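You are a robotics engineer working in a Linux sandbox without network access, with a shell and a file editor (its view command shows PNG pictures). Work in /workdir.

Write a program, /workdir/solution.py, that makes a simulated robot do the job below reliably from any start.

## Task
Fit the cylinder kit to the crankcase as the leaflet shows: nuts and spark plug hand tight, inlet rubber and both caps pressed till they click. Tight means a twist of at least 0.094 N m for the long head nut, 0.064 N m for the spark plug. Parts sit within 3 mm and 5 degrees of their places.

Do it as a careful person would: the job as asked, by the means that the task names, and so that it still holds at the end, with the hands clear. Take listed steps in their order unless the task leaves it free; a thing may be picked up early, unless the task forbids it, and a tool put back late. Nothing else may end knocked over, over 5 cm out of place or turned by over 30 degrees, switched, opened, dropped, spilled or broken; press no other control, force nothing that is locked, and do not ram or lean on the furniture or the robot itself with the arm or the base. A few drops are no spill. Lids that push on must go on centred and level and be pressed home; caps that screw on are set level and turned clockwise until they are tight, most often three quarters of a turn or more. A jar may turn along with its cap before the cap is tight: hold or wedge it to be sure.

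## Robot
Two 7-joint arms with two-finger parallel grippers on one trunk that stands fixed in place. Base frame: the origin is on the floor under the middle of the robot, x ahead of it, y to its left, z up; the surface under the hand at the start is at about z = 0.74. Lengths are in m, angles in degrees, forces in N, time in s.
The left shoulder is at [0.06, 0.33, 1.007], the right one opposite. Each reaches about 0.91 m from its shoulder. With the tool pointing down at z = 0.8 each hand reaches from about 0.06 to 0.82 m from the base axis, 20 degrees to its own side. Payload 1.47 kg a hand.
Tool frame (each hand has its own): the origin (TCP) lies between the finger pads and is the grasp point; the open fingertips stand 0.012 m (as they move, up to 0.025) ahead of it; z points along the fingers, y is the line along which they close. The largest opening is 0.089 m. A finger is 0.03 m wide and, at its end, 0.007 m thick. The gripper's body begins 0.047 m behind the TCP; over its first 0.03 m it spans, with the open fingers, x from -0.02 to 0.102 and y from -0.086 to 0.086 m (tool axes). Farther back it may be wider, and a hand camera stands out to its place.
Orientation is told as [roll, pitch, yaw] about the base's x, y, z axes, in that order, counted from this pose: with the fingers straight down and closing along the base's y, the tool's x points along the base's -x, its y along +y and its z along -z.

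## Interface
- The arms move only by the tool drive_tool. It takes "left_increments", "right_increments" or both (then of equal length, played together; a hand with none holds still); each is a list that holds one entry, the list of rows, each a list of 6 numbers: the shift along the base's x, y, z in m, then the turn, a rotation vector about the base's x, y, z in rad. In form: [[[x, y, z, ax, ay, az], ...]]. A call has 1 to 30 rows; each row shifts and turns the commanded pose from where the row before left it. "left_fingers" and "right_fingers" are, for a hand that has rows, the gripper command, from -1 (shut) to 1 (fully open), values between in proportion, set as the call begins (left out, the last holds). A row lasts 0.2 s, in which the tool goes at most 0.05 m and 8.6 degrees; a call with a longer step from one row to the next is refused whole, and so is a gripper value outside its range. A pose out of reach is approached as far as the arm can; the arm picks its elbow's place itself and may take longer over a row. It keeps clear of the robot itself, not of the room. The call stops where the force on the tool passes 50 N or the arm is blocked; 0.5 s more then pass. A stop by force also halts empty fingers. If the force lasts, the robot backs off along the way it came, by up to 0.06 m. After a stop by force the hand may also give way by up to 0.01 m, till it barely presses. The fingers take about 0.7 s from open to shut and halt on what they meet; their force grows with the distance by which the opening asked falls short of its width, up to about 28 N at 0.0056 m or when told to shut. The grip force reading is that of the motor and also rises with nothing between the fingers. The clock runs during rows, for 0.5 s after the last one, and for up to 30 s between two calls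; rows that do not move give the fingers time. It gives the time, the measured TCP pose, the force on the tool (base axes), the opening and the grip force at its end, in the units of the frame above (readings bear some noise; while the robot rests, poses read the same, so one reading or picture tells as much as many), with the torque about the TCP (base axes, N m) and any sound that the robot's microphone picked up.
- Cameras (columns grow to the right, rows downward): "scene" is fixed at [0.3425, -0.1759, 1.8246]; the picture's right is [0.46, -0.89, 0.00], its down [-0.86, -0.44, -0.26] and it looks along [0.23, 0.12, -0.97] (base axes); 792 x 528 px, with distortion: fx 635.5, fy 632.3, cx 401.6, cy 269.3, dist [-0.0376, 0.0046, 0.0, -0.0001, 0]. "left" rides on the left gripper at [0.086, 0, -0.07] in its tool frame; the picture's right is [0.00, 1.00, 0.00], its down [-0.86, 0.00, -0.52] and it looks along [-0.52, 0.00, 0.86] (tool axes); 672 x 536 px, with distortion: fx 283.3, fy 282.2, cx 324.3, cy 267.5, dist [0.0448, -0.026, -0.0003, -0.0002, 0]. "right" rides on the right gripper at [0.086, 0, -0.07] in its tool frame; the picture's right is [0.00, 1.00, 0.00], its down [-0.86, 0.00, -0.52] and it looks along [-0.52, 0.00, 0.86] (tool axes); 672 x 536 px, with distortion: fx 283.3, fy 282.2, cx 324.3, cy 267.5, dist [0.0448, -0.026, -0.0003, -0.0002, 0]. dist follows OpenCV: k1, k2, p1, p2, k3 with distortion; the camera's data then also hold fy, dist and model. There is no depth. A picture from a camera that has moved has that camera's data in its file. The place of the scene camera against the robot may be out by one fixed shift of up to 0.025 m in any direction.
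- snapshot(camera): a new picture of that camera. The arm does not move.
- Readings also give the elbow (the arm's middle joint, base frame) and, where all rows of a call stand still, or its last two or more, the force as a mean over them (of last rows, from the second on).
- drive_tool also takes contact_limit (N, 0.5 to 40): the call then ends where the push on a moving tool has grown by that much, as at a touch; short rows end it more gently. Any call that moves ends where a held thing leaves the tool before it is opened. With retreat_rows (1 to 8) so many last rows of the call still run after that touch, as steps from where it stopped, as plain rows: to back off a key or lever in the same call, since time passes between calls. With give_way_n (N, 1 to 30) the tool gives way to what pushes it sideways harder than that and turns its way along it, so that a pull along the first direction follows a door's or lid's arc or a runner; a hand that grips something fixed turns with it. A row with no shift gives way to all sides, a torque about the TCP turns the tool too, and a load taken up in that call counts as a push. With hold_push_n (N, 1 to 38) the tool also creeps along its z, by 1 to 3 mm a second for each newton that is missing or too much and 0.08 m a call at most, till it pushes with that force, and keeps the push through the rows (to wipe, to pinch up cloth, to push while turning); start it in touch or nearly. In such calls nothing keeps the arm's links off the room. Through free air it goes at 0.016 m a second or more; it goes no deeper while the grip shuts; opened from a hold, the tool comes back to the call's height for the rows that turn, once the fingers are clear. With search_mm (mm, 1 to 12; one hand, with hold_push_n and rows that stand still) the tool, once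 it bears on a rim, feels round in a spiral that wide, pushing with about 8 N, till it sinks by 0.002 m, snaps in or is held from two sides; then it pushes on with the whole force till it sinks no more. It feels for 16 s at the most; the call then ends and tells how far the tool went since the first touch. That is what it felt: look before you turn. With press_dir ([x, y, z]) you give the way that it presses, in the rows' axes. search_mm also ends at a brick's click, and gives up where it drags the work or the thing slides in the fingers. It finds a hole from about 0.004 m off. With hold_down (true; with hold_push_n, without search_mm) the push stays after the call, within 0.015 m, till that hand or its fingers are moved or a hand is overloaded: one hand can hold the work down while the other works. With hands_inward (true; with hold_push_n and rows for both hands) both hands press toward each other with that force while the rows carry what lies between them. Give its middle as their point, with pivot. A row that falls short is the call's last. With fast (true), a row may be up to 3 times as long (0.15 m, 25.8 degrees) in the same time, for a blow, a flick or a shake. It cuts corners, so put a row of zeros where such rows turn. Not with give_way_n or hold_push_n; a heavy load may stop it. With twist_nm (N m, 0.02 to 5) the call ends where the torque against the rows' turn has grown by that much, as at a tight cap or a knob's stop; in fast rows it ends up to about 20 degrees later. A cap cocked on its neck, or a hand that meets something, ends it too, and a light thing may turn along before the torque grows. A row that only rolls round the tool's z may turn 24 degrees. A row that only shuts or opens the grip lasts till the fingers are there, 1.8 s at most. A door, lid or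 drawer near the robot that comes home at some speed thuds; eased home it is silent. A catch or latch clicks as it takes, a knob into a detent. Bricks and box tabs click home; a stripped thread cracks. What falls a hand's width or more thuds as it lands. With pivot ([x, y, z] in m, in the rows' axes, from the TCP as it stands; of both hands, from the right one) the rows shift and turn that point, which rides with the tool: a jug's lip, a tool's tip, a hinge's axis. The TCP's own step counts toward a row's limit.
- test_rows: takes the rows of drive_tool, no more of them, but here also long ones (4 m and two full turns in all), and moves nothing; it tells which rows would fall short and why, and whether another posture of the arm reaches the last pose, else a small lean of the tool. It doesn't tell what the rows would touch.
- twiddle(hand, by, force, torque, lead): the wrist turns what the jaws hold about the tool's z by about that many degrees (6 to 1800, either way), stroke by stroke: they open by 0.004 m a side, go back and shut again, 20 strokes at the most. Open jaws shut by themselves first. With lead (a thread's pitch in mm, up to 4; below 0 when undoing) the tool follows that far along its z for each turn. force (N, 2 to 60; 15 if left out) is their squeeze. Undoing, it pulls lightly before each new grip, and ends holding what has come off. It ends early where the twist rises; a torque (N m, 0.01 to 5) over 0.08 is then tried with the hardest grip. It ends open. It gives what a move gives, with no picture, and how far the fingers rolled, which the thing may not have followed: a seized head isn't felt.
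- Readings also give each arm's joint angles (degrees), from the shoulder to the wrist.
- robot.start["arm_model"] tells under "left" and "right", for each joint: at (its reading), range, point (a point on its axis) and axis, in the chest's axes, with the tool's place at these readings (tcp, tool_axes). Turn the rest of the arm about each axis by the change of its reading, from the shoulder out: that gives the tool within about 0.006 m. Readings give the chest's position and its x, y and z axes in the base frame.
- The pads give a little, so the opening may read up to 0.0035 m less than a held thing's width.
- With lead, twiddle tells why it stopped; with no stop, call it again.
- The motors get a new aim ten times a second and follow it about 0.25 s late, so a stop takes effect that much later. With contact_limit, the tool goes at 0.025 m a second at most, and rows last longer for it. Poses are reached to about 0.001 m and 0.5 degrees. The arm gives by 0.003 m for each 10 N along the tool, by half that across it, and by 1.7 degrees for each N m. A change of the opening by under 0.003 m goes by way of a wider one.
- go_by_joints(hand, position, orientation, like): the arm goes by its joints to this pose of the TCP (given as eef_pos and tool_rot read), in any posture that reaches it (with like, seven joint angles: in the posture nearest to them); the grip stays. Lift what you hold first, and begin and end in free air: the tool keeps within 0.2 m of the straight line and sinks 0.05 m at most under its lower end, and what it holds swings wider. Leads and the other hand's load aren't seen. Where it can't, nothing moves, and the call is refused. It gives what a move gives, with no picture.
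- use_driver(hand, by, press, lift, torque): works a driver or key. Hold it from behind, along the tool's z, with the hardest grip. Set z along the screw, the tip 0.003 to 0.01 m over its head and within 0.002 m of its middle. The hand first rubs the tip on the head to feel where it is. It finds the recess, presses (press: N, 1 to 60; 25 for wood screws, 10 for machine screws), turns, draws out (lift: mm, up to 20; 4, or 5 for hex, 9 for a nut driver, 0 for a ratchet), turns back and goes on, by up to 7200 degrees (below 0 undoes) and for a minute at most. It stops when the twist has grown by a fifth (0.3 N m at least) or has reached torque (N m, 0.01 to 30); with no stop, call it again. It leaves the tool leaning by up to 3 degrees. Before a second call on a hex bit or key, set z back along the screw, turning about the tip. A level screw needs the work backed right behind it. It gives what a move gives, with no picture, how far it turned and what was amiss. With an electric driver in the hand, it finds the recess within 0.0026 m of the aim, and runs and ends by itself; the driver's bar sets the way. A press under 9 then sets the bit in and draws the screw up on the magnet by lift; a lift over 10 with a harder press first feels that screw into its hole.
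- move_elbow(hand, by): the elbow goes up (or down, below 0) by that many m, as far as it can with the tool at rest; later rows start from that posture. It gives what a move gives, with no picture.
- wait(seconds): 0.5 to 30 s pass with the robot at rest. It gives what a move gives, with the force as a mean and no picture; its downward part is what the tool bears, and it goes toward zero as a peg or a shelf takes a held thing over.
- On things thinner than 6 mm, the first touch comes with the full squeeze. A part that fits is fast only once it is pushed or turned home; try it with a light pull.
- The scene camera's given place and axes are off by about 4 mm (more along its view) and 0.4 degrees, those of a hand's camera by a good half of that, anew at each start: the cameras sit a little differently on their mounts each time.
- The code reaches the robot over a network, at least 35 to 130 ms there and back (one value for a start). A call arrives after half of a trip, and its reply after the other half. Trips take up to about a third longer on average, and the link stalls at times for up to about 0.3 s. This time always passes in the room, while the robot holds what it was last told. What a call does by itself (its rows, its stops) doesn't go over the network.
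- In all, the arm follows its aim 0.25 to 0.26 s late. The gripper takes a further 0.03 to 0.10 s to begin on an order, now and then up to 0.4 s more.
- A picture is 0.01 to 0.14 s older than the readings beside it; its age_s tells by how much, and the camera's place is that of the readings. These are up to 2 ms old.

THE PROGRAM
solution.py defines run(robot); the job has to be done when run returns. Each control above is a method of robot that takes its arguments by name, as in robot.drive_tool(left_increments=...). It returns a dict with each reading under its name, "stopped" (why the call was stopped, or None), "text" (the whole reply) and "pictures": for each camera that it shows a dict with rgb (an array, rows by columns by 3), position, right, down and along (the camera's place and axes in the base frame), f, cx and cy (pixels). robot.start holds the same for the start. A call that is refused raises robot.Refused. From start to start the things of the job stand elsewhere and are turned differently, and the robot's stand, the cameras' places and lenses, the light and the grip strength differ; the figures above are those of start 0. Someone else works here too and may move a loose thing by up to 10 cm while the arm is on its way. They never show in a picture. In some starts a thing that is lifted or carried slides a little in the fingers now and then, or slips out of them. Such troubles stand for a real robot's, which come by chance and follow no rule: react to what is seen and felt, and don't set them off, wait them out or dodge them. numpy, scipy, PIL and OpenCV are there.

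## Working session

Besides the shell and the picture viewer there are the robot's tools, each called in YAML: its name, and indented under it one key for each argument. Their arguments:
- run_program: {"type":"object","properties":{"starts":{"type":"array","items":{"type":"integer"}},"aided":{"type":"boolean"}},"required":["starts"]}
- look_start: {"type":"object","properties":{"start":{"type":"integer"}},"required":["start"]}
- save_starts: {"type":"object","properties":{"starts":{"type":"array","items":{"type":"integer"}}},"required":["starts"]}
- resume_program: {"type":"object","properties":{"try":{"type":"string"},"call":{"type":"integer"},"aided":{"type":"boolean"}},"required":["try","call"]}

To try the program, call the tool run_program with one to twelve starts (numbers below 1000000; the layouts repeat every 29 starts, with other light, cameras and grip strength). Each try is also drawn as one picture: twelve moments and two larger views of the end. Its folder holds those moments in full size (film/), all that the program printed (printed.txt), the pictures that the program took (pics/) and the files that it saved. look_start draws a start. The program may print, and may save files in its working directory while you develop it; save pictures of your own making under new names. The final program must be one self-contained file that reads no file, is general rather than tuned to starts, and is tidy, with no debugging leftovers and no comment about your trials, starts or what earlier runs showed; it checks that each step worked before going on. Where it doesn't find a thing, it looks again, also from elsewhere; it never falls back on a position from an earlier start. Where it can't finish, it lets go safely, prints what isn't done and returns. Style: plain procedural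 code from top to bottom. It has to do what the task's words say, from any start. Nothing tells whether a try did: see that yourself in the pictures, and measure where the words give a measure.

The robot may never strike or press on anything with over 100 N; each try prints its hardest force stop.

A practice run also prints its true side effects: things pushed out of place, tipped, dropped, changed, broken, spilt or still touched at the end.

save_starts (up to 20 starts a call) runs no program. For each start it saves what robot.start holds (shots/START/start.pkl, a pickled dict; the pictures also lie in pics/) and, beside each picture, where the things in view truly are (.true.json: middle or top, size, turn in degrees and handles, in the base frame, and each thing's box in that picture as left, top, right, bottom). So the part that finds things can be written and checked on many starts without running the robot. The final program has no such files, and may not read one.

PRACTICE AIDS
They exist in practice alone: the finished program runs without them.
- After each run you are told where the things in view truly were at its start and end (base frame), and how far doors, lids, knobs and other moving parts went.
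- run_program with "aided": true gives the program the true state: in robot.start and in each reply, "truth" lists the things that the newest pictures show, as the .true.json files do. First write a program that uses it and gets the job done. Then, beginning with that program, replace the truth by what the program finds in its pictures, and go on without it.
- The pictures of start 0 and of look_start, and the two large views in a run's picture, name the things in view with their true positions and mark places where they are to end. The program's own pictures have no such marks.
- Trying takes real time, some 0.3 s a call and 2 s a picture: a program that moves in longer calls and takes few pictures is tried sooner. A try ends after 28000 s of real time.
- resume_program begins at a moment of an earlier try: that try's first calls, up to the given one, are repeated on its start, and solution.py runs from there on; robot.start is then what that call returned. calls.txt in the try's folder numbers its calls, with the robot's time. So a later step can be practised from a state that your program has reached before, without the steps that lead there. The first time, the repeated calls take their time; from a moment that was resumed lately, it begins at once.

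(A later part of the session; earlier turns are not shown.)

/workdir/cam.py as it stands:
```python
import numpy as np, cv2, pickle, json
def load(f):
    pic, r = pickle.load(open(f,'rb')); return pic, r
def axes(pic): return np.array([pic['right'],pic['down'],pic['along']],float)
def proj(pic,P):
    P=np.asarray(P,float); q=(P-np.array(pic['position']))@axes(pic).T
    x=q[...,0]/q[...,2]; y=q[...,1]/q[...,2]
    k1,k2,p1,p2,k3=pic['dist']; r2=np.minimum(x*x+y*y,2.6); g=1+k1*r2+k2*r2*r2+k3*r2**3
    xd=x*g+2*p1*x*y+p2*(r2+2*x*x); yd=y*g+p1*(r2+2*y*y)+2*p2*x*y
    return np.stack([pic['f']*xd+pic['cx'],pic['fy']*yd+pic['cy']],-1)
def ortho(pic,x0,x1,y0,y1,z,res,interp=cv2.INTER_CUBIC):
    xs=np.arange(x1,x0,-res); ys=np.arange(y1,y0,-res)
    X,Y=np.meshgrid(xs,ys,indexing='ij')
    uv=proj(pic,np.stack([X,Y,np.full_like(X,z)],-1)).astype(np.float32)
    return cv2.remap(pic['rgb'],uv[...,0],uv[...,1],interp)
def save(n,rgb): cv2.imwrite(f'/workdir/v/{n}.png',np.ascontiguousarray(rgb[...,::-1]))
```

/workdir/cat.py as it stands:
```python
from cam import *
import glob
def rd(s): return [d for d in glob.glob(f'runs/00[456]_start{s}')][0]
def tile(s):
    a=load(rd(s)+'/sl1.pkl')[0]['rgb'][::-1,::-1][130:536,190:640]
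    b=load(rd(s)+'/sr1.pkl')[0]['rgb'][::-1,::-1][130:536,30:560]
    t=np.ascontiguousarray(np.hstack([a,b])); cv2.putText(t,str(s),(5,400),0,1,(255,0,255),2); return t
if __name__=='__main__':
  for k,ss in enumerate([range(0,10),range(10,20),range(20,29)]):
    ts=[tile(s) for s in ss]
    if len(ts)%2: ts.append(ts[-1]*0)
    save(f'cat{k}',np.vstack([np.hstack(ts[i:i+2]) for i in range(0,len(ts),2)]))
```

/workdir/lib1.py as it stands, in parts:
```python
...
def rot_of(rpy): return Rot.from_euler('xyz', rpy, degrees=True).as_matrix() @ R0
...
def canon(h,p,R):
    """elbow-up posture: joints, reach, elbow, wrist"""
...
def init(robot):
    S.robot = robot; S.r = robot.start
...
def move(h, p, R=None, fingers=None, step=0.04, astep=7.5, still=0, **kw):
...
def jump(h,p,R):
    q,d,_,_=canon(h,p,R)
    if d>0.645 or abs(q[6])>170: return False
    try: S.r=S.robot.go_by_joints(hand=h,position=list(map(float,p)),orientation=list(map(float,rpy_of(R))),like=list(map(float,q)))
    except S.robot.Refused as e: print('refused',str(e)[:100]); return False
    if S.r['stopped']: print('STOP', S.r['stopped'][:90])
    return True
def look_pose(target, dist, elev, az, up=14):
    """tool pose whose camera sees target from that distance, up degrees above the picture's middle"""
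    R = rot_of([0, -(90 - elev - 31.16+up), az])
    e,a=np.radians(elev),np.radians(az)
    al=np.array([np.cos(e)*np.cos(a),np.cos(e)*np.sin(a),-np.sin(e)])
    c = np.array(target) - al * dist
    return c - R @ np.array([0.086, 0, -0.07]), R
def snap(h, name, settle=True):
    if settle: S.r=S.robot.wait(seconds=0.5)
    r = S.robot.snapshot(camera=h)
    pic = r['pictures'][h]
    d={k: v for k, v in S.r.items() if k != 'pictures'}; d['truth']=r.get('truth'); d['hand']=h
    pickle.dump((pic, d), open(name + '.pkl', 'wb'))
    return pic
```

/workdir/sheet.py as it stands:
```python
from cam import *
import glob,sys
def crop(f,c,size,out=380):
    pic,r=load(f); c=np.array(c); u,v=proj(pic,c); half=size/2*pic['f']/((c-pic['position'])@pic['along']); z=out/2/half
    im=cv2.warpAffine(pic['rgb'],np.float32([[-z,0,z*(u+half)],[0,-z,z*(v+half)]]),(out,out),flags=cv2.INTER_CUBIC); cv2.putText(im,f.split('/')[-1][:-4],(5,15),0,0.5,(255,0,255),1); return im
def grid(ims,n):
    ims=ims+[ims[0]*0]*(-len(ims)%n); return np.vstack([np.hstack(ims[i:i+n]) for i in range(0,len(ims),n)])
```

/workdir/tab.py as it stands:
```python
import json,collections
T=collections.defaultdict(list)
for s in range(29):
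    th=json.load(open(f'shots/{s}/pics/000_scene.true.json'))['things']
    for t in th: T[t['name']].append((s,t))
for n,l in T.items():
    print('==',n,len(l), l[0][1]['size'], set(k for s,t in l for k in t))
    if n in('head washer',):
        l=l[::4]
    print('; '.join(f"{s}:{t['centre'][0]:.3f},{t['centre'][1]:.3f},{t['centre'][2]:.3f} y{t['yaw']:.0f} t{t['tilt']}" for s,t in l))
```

```bash
cd /workdir && sed -n '/^def run/,$p' solution.py; ls runs; ls runs/009_start20 | head -80; ls v | head -100
```

```text
def run(robot):
    init(robot)
    T={}
    def note(tr):
        for t in tr: T[(t['name'],round(t['centre'][0],2),round(t['centre'][1],2))]=t
    note(robot.start['truth'])
    home={'left':[0.33,0.3,1.1],'right':[0.33,-0.25,1.1]}
    hr={'left':rot_of([0,0,60]),'right':rot_of([0,0,-60])}
    for h in home: jump(h,home[h],hr[h])
    for h,tg in (('right',[0.6,-0.3,0.75]),('right',[0.45,-0.25,0.75]),('right',[0.62,-0.1,0.75]),('left',[0.6,0.3,0.75]),('left',[0.4,0.3,0.75])):
        if jump(h,*look_pose(tg,0.3,80,-60 if h=='right' else 60)): note(robot.snapshot(camera=h)['truth'])
        if h=='left' or tg[1]==-0.1: jump(h,home[h],hr[h])
    pickle.dump(T,open('truth.pkl','wb'))
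    st=np.array([t for t in T.values() if t['name']=='crankcase stand'][0]['centre'])
    ba=np.array([t for t in T.values() if t['name']=='cylinder barrel'][0]['centre'])
    allp=abs(st[0]-0.498)<0.002
    seen=set(); cur='left'
    for t in sorted(T.values(),key=lambda t:-t['centre'][1]):
        n=t['name'].split()[-2][:4]+t['name'].split()[-1][:4]
        if 'stand' in t['name'] or n in seen or not(allp or t['tilt']>30): continue
        seen.add(n); c=np.array(t['centre']); h='left' if c[1]>0.08 else 'right'
        print(n,t['size'],t['centre'],t['yaw'],t['tilt'])
        if h!=cur: jump(cur,home[cur],hr[cur]); cur=h
        d=0.135+max(t['size'])*0.4; k=0
        for el,azs,m in ((88,(60,-60,120,-120),1),(42,(25,-45,90,-100,150,-160),4)):
            got=0
            for az in azs:
                p,R=look_pose(c,d,el,az,up=18)
                pts=np.array([p+R@v for v in ([0,0.05,0.02],[0,-0.05,0.02],[0.09,0,-0.07],[0,0,-0.1],[0,0,-0.25],[0,0.08,-0.04],[0,-0.08,-0.04])])
                if ((np.hypot(*(pts-st)[:,:2].T)<0.12)&(pts[:,2]<0.96)).any() or ((np.hypot(*(pts-ba)[:,:2].T)<0.09)&(pts[:,2]<0.86)).any() or pts[:,0].max()>st[0]+0.24 or pts[:,1].min()<-0.5: continue
                up=np.array([p[0],p[1],1.0])
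                if canon(h,p,R)[1]>0.64 or not jump(h,up,R): continue
                move(h,p,R); snap(h,f'{n}{k}',False); k+=1; move(h,up,R); got+=1
                if got>=m: break
003_start0
004_start0
004_start1
004_start10
004_start11
004_start2
004_start3
004_start4
004_start5
004_start6
004_start7
004_start8
004_start9
005_start12
005_start13
005_start14
005_start15
005_start16
005_start17
005_start18
005_start19
005_start20
005_start21
005_start22
005_start23
006_start24
006_start25
006_start26
006_start27
006_start28
007_start15
008_start20
009_start10
009_start20
009_start21
009_start6
basegask0.pkl
basegask1.pkl
basegask2.pkl
basegask3.pkl
basegask4.pkl
calls.txt
cylibarr0.pkl
cylibarr1.pkl
cylibarr2.pkl
cylibarr3.pkl
cylibarr4.pkl
cylihead0.pkl
cylihead1.pkl
cylihead2.pkl
cylihead3.pkl
film
film.png
headgask0.pkl
headgask1.pkl
headgask2.pkl
headgask3.pkl
headgask4.pkl
headnut0.pkl
headnut1.pkl
headnut2.pkl
headwash0.pkl
headwash1.pkl
holldowe0.pkl
holldowe1.pkl
holldowe2.pkl
holldowe3.pkl
holldowe4.pkl
pics
printed.txt
solution.py
truth.pkl
valvbloc0.pkl
valvbloc1.pkl
valvbloc2.pkl
valvbloc3.pkl
valvbloc4.pkl
a.png
b.png
cat0.png
cat1.png
cat2.png
```

```bash
cd /workdir && ls runs/003_start0 runs/003_start0/pics start0/pics; python3 -c "
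from cam import *
import glob
for f in sorted(glob.glob('runs/003_start0/l*.pkl')):
    p,r=load(f); print(f,p['position'],p['along'])
"
```

```text
runs/003_start0:
calls.txt
film
film.png
l0.pkl
l1.pkl
l2.pkl
l3.pkl
l4.pkl
l5.pkl
pics
printed.txt
solution.py

runs/003_start0/pics:
000_left.json
000_left.png
000_right.json
000_right.png
000_scene.json
000_scene.png
003_right.json
003_right.png
006_right.json
006_right.png
008_right.json
008_right.png
010_right.json
010_right.png
012_right.json
012_right.png
014_right.json
014_right.png
017_right.json
017_right.png

start0/pics:
000_left.json
000_left.png
000_right.json
000_right.png
000_scene.json
000_scene.png
runs/003_start0/l0.pkl [ 0.6229 -0.0031  1.0401] [ 7.066e-01 -2.000e-04 -7.077e-01]
runs/003_start0/l1.pkl [ 6.2550e-01 -5.0000e-04  1.0373e+00] [ 7.068e-01  1.000e-04 -7.074e-01]
runs/003_start0/l2.pkl [ 0.626  -0.0016  1.0365] [ 7.063e-01  2.000e-04 -7.080e-01]
runs/003_start0/l3.pkl [ 0.632  -0.0089  1.0337] [ 0.709   0.0013 -0.7052]
runs/003_start0/l4.pkl [ 0.632  -0.0078  1.0318] [ 0.7089  0.0018 -0.7053]
runs/003_start0/l5.pkl [ 0.6661 -0.0803  0.9435] [ 7.067e-01  3.000e-04 -7.075e-01]
```

View /workdir/start0/pics/000_scene.png

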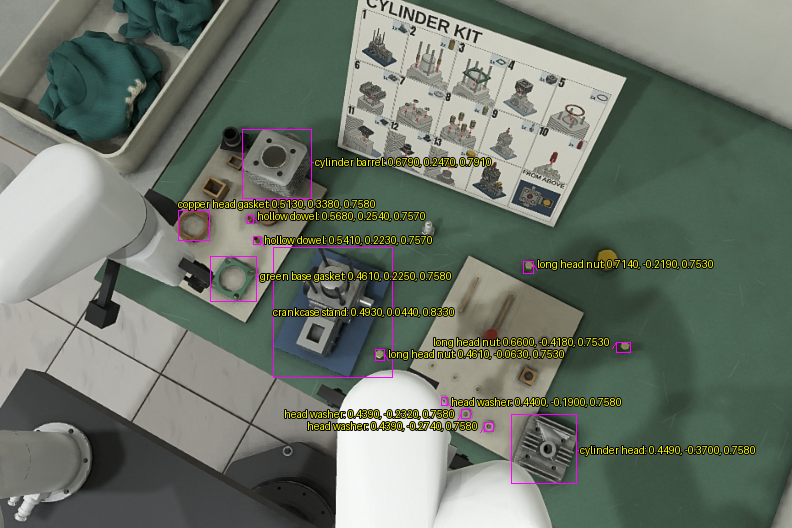

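```bash
cd /workdir && python3 -c "
from cam import *
p,r=load('runs/003_start0/l5.pkl')
save('a',cv2.resize(p['rgb'][::-1,::-1],None,fx=2,fy=2,interpolation=cv2.INTER_CUBIC))
p,r=load('runs/003_start0/l4.pkl')
save('b',cv2.resize(p['rgb'][::-1,::-1][200:,100:600],None,fx=3,fy=3,interpolation=cv2.INTER_CUBIC))
"
```

```text
(no output)
```

View /workdir/v/a.png

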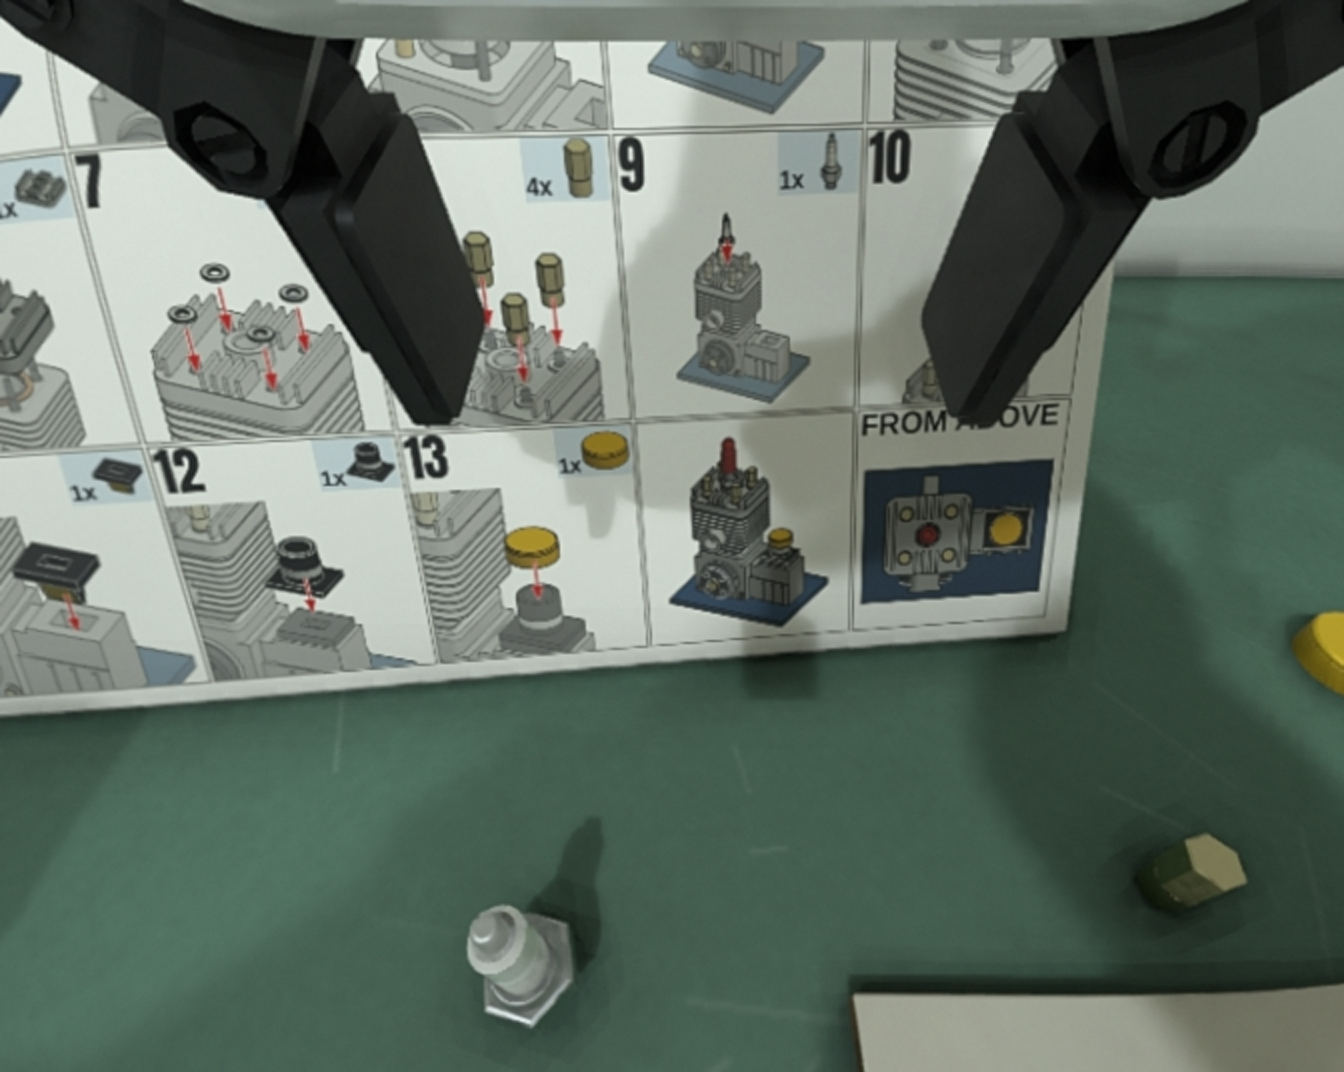

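```bash
cd /workdir && cat lib1.py > solution.py && cat >> solution.py <<'EOF'
def run(robot):
    init(robot)
    home={'left':[0.33,0.3,1.1],'right':[0.33,-0.25,1.1]}
    hr={'left':rot_of([0,0,60]),'right':rot_of([0,0,-60])}
    for h in home: jump(h,home[h],hr[h])
    import json
    st=np.array([t for t in robot.start['truth'] if t['name']=='crankcase stand'][0]['centre'])
    ba=np.array([t for t in robot.start['truth'] if t['name']=='cylinder barrel'][0]['centre'])
    cur='left'
    for n,c,h in (('rubber',(0.657,0.085,0.755),'left'),('ycap',(0.639,-0.053,0.746),'right'),('plug',(0.431,-0.325,0.775),'right'),('rcap',(0.653,-0.414,0.765),'right')):
        c=np.array(c)
        if h!=cur: jump(cur,home[cur],hr[cur]); cur=h
        d=0.14; k=0
        for el,azs,m in ((88,(60,-60,120,-120),2),(42,(25,-45,90,-100,150,-160),4),(25,(25,-45,90,-100,150,-160),2)):
            got=0
            for az in azs:
                p,R=look_pose(c,d+(0.01 if el<30 else 0),el,az,up=18 if el>30 else 25)
                pts=np.array([p+R@v for v in ([0,0.05,0.02],[0,-0.05,0.02],[0.09,0,-0.07],[0,0,-0.1],[0,0,-0.25],[0,0.08,-0.04],[0,-0.08,-0.04],[-0.06,0,-0.1],[-0.06,0,-0.25])])
                if pts[:,2].min()<0.775 or ((np.hypot(*(pts-st)[:,:2].T)<0.12)&(pts[:,2]<0.96)).any() or ((np.hypot(*(pts-ba)[:,:2].T)<0.09)&(pts[:,2]<0.86)).any() or pts[:,0].max()>st[0]+0.24 or pts[:,1].min()<-0.5: continue
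                up=np.array([p[0],p[1],1.0])
                if canon(h,p,R)[1]>0.64 or not jump(h,up,R): continue
                move(h,p,R); snap(h,f'{n}{k}',False); k+=1; move(h,up,R); got+=1
                if got>=m: break
        print(n,k)
EOF
```

```text
(no output)
```

run_program:
  starts: [20]
  aided: true

```text
start 20: the program ran to its end; ended at 104 s after 59 calls; force stops 0; side effects: none; picture: runs/010_start20/film.png
truly, at the start (base frame, m): crankcase stand middle [0.498, -0.004, 0.833], turned -85.0 degrees; hollow dowel middle [0.355, 0.275, 0.757], turned 18.0 degrees; hollow dowel middle [0.432, 0.399, 0.748], turned -173.0 degrees; green base gasket middle [0.408, 0.207, 0.758], turned -89.0 degrees; cylinder barrel middle [0.598, 0.257, 0.791], turned -32.0 degrees; copper head gasket middle [0.456, 0.322, 0.758], turned -89.0 degrees; cylinder head middle [0.543, -0.179, 0.767], turned -24.0 degrees; head washer middle [0.395, -0.16, 0.758], turned -90.0 degrees; head washer middle [0.395, -0.202, 0.758], turned -90.0 degrees; head washer middle [0.395, -0.244, 0.758], turned -90.0 degrees; head washer middle [0.395, -0.286, 0.758], turned -90.0 degrees; reed valve block middle [0.56, 0.369, 0.765], turned -89.0 degrees; long head nut middle [0.325, -0.214, 0.753], turned -136.0 degrees; long head nut middle [0.324, -0.047, 0.753], turned 165.0 degrees; long head nut middle [0.675, -0.133, 0.753], turned 23.0 degrees; long head nut middle [0.337, 0.038, 0.753], turned -88.0 degrees
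truly, at the end (base frame, m): crankcase stand middle [0.498, -0.004, 0.833], turned -85.0 degrees; hollow dowel middle [0.355, 0.275, 0.757], turned 18.0 degrees; hollow dowel middle [0.432, 0.399, 0.748], turned -173.0 degrees; green base gasket middle [0.408, 0.207, 0.758], turned -89.0 degrees; cylinder barrel middle [0.598, 0.257, 0.791], turned -32.0 degrees; copper head gasket middle [0.456, 0.322, 0.758], turned -89.0 degrees; head washer middle [0.395, -0.16, 0.758], turned -90.0 degrees; head washer middle [0.395, -0.202, 0.758], turned -90.0 degrees; head washer middle [0.395, -0.244, 0.758], turned -90.0 degrees; head washer middle [0.395, -0.286, 0.758], turned -90.0 degrees; reed valve block middle [0.56, 0.369, 0.765], turned -89.0 degrees; red plug cap middle [0.653, -0.414, 0.765], turned 123.0 degrees; inlet rubber middle [0.66, 0.089, 0.76], turned -118.0 degrees; head parts board middle [0.503, -0.238, 0.751], turned -90.0 degrees; cylinder parts board middle [0.492, 0.26, 0.757], turned -89.0 degrees
rubber 1
ycap 0
plug 8
rcap 5
```

```bash
cd /workdir && python3 -c "
from sheet import *
ims=[crop(f'runs/010_start20/plug{k}.pkl',(0.431,-0.325,0.772),0.085) for k in range(8)]+[crop(f'runs/010_start20/rcap{k}.pkl',(0.653,-0.414,0.765),0.075) for k in range(5)]+[crop(f'runs/010_start20/rubber{k}.pkl',(0.66,0.089,0.76),0.075) for k in range(1)]
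save('a',grid(ims,4))
"
```

```text
(no output)
```

View /workdir/v/a.png

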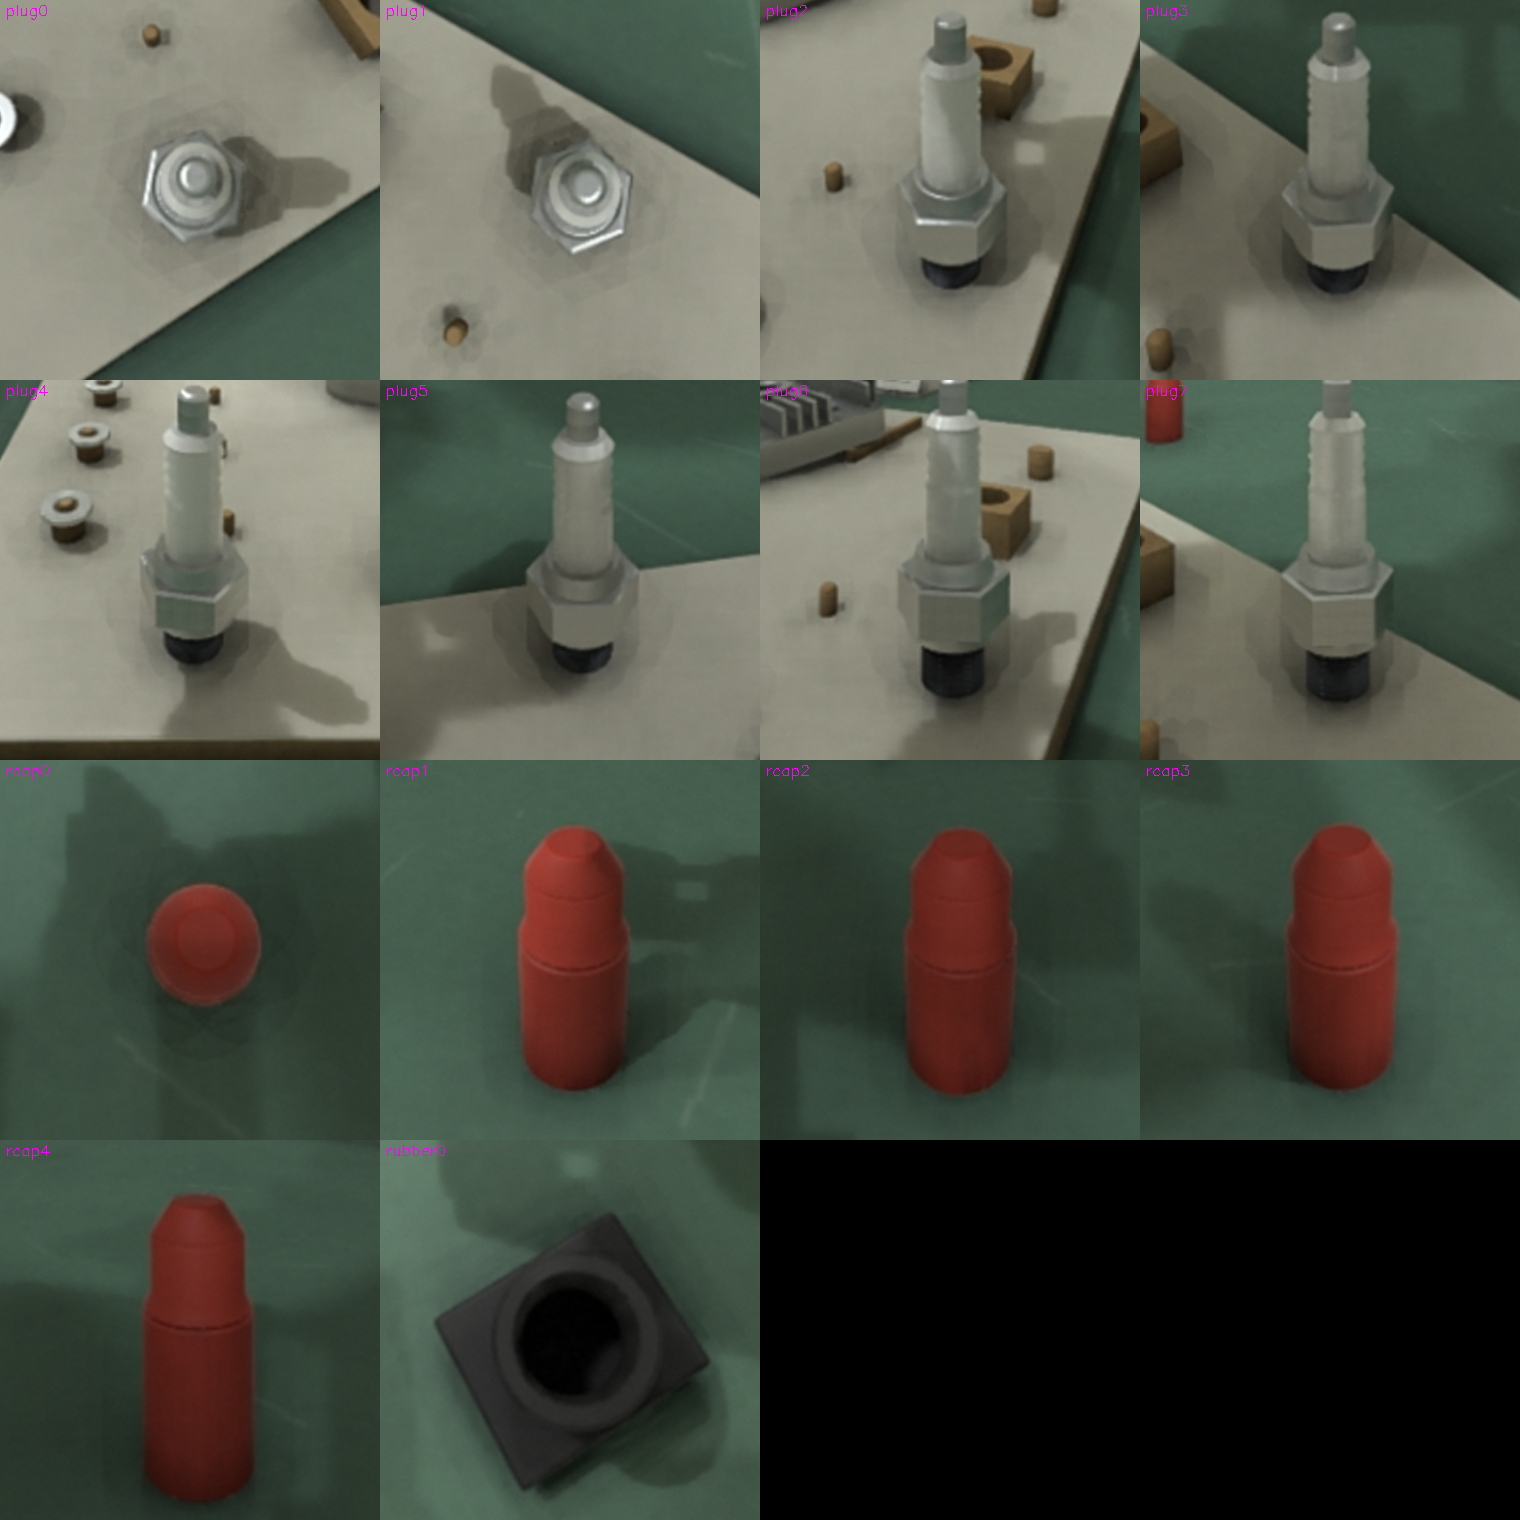

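View /workdir/v/cat0.png

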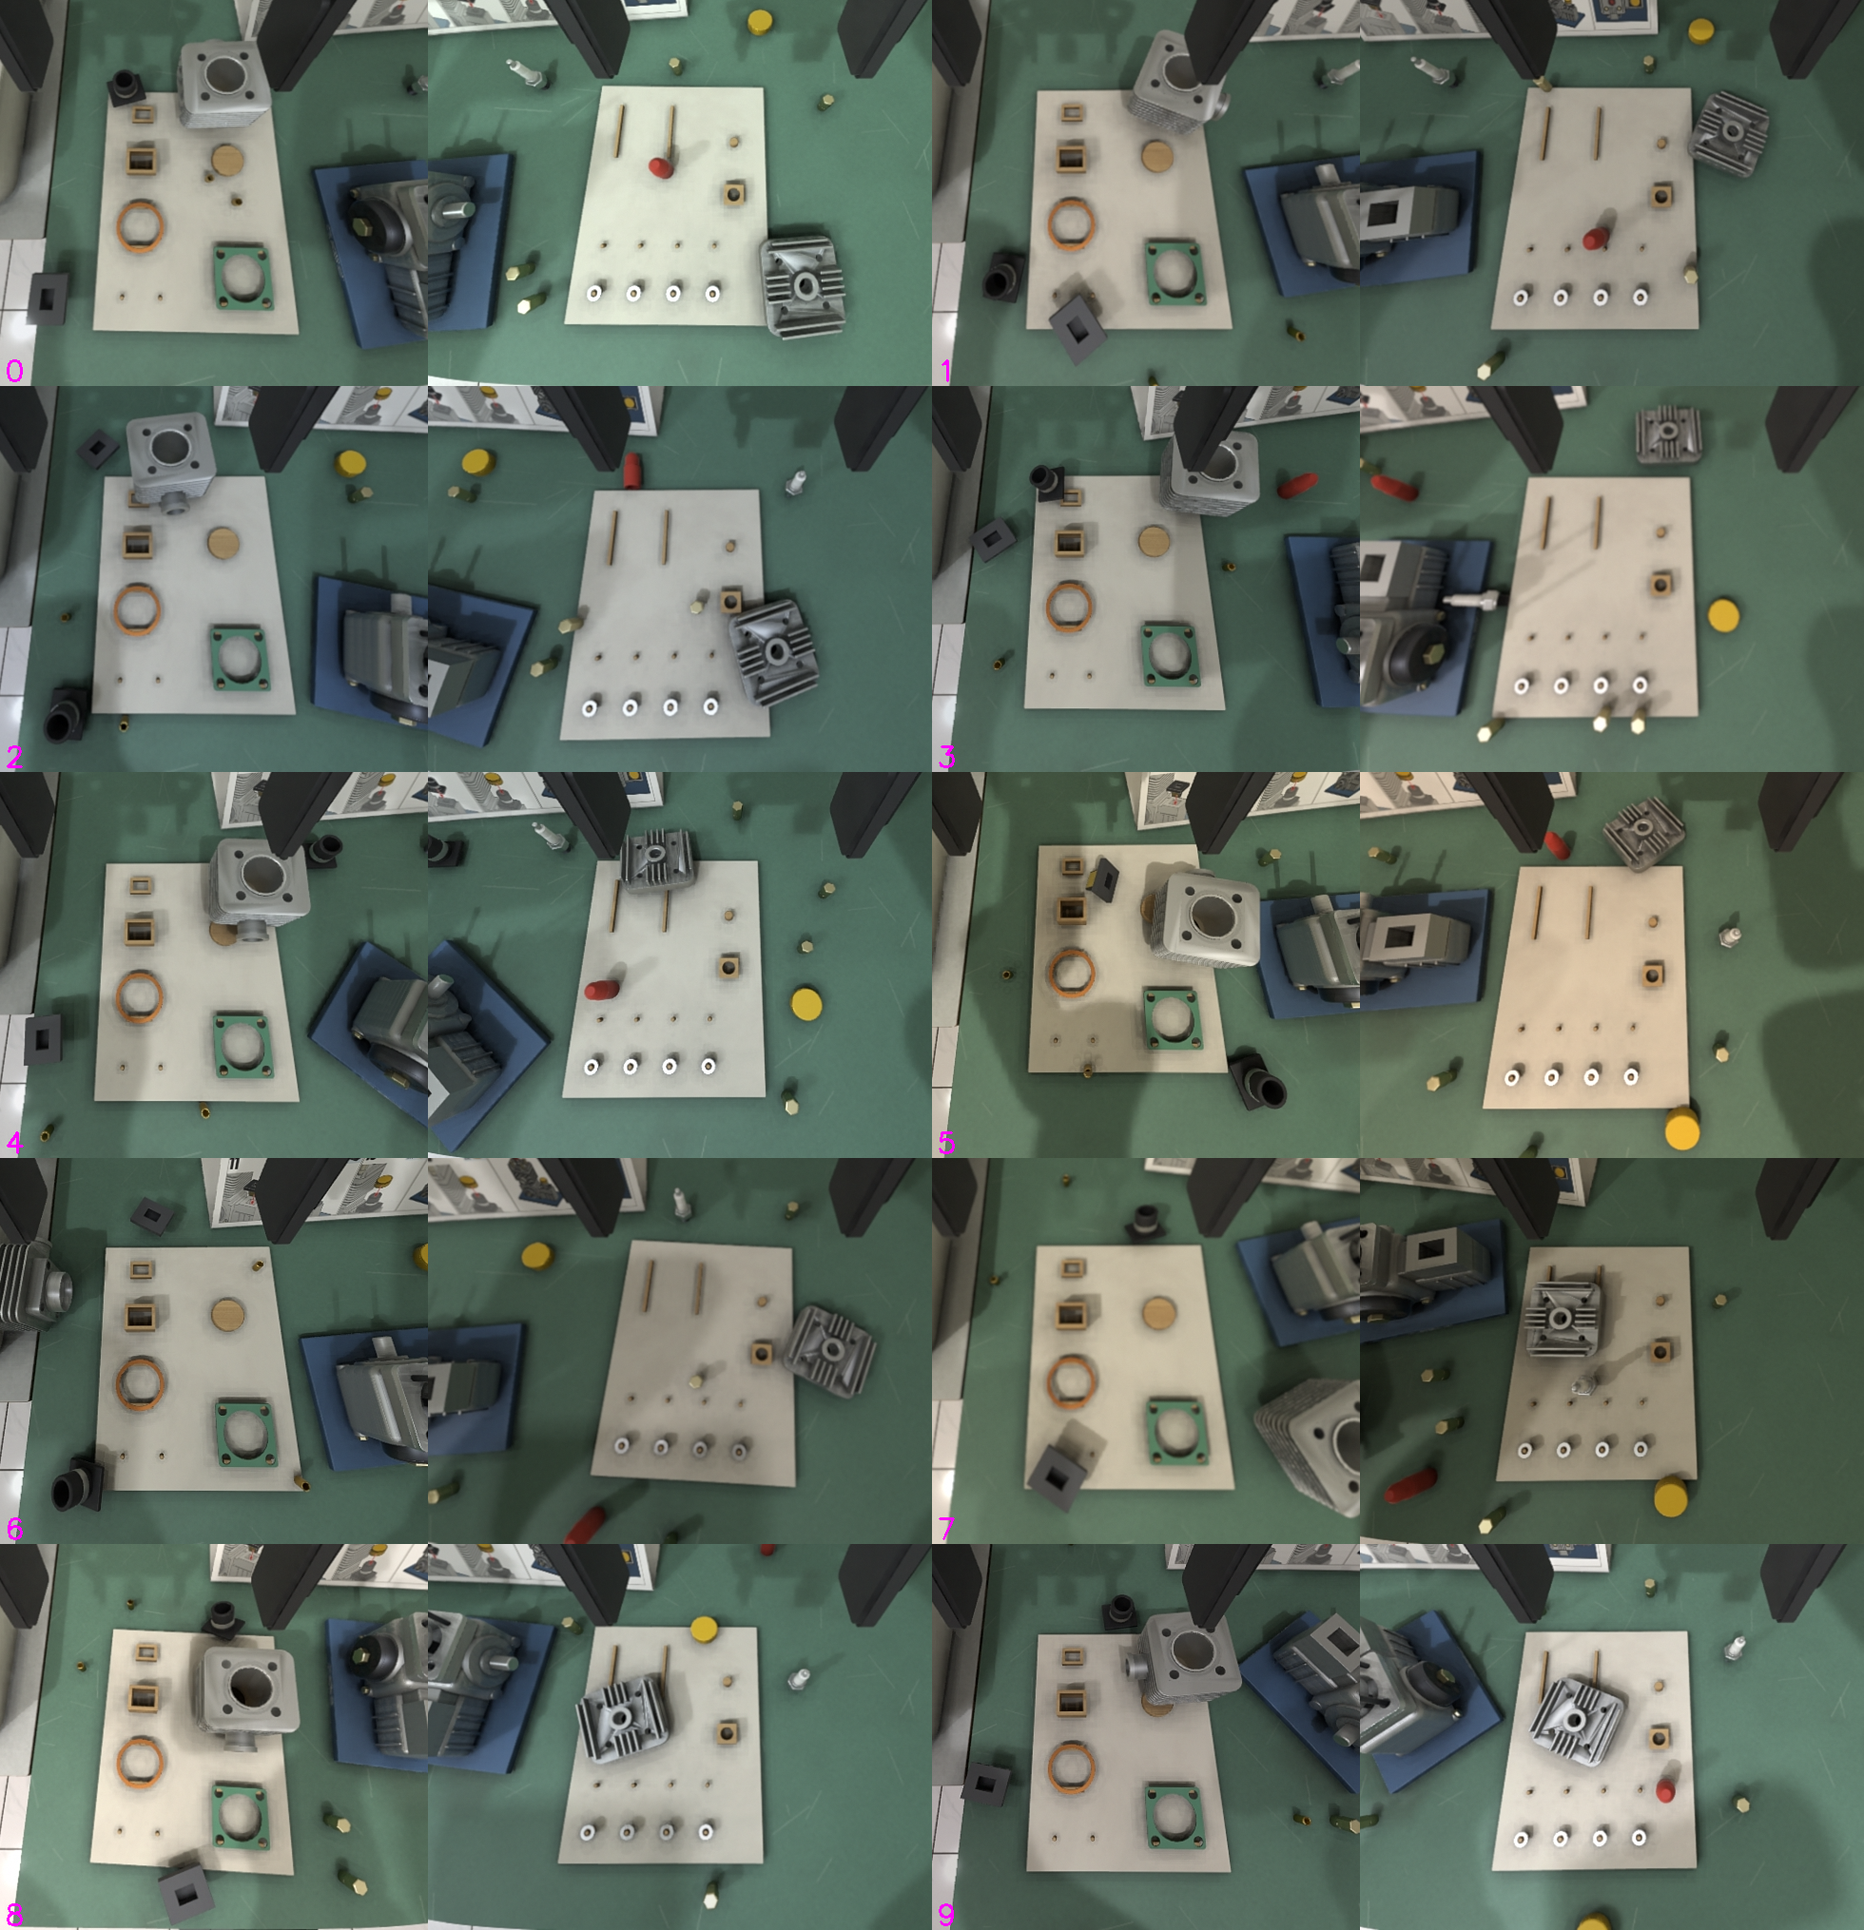

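```bash
cd /workdir && python3 -c "
from cat import *
def ray(pic,uv,z):
    K=np.array([[pic['f'],0,pic['cx']],[0,pic['fy'],pic['cy']],[0,0,1]])
    x,y=cv2.undistortPoints(np.array([[uv]],float),K,np.array(pic['dist']))[0,0]
    d=np.array([x,y,1])@axes(pic); c=np.array(pic['position']); return c+d*(z-c[2])/d[2]
s=1960/1892
# tile 5: x0=980,y0=2*406
u,v=1272*s-980,1095*s-812
print(ray(load(rd(5)+'/sl1.pkl')[0],(671-(u+190),535-(v+130)),0.75))
u,v=1708*s-980-450,1150*s-812
print(ray(load(rd(5)+'/sr1.pkl')[0],(671-(u+30),535-(v+130)),0.752))
"; python3 tab.py | grep -A1 -E "crankcase|barrel" | grep -oE " 5:[^;]*"
```

```text
[0.49749168 0.21620191 0.75      ]
[ 0.44434271 -0.24074073  0.752     ]
 5:0.633,0.097,0.833 y-86 t0
 5:0.668,0.275,0.791 y80 t0
```

```bash
cd /workdir && python3 - <<'EOF'
s=open('solution.py').read()
s=s.replace("(('rubber',(0.657,0.085,0.755),'left'),('ycap',(0.639,-0.053,0.746),'right'),('plug',(0.431,-0.325,0.775),'right'),('rcap',(0.653,-0.414,0.765),'right'))","(('rubber',(0.497,0.216,0.76),'left'),('ycap',(0.444,-0.241,0.746),'right'))")
s=s.replace("pts[:,2].min()<0.775","pts[:,2].min()<0.785").replace("(25,(25,-45,90,-100,150,-160),2)","(28,(25,-10,-45,60,90,-100,150,-160),3)").replace("d+(0.01 if el<30 else 0)","d+(0.03 if el<30 else 0)")
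open('solution.py','w').write(s)
EOF
```

```text
(no output)
```

run_program:
  starts: [5]
  aided: true

```text
start 5: the program ran to its end; ended at 99 s after 60 calls; force stops 0; side effects: none; picture: runs/011_start5/film.png
truly, at the start (base frame, m): crankcase stand middle [0.633, 0.097, 0.833], turned -86.0 degrees; hollow dowel middle [0.506, 0.399, 0.757], turned -36.0 degrees; hollow dowel middle [0.607, 0.495, 0.748], turned -100.0 degrees; green base gasket middle [0.557, 0.303, 0.758], turned -90.0 degrees; cylinder barrel middle [0.668, 0.275, 0.791], turned 80.0 degrees; copper head gasket middle [0.607, 0.417, 0.758], turned -90.0 degrees; cylinder head middle [0.789, -0.195, 0.758], turned -52.0 degrees; head washer middle [0.495, -0.06, 0.758], turned -90.0 degrees; head washer middle [0.495, -0.102, 0.758], turned -90.0 degrees; head washer middle [0.495, -0.144, 0.758], turned -90.0 degrees; head washer middle [0.495, -0.186, 0.758], turned -90.0 degrees; reed valve block middle [0.724, 0.383, 0.76], turned -16.0 degrees; long head nut middle [0.757, 0.154, 0.753], turned -1.0 degrees; long head nut middle [0.492, 0.017, 0.753], turned 170.0 degrees; long head nut middle [0.517, -0.283, 0.753], turned -106.0 degrees; long head nut middle [0.421, -0.082, 0.753], turned 0.0 degrees
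truly, at the end (base frame, m): crankcase stand middle [0.633, 0.097, 0.833], turned -86.0 degrees; hollow dowel middle [0.506, 0.399, 0.757], turned -36.0 degrees; hollow dowel middle [0.607, 0.495, 0.748], turned -100.0 degrees; green base gasket middle [0.557, 0.303, 0.758], turned -90.0 degrees; cylinder barrel middle [0.668, 0.275, 0.791], turned 80.0 degrees; copper head gasket middle [0.607, 0.417, 0.758], turned -90.0 degrees; cylinder head middle [0.789, -0.195, 0.758], turned -52.0 degrees; head washer middle [0.495, -0.06, 0.758], turned -90.0 degrees; head washer middle [0.495, -0.102, 0.758], turned -90.0 degrees; head washer middle [0.495, -0.144, 0.758], turned -90.0 degrees; head washer middle [0.495, -0.186, 0.758], turned -90.0 degrees; reed valve block middle [0.724, 0.383, 0.76], turned -16.0 degrees; long head nut middle [0.757, 0.154, 0.753], turned -1.0 degrees; long head nut middle [0.492, 0.017, 0.753], turned 170.0 degrees; long head nut middle [0.517, -0.283, 0.753], turned -106.0 degrees; long head nut middle [0.421, -0.082, 0.753], turned 0.0 degrees
rubber 7
refused it found no way there; nothing moved
ycap 7
```

```bash
cd /workdir && python3 -c "
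from sheet import *
ims=[crop(f'runs/011_start5/rubber{k}.pkl',(0.497,0.216,0.758),0.085,330) for k in range(7)]+[crop(f'runs/011_start5/ycap{k}.pkl',(0.444,-0.241,0.746),0.06,330) for k in (0,2,5)]
save('a',grid(ims,5))
ims=[crop(f'runs/008_start20/o{k:02d}.pkl',(0.498,-0.004,0.85),0.22,420) for k in range(0,28,3)]+[crop(f'runs/008_start20/o{k:02d}.pkl',(0.498,-0.004,0.85),0.22,420) for k in (1,16)]
save('b',grid(ims,4))
"
```

```text
(no output)
```

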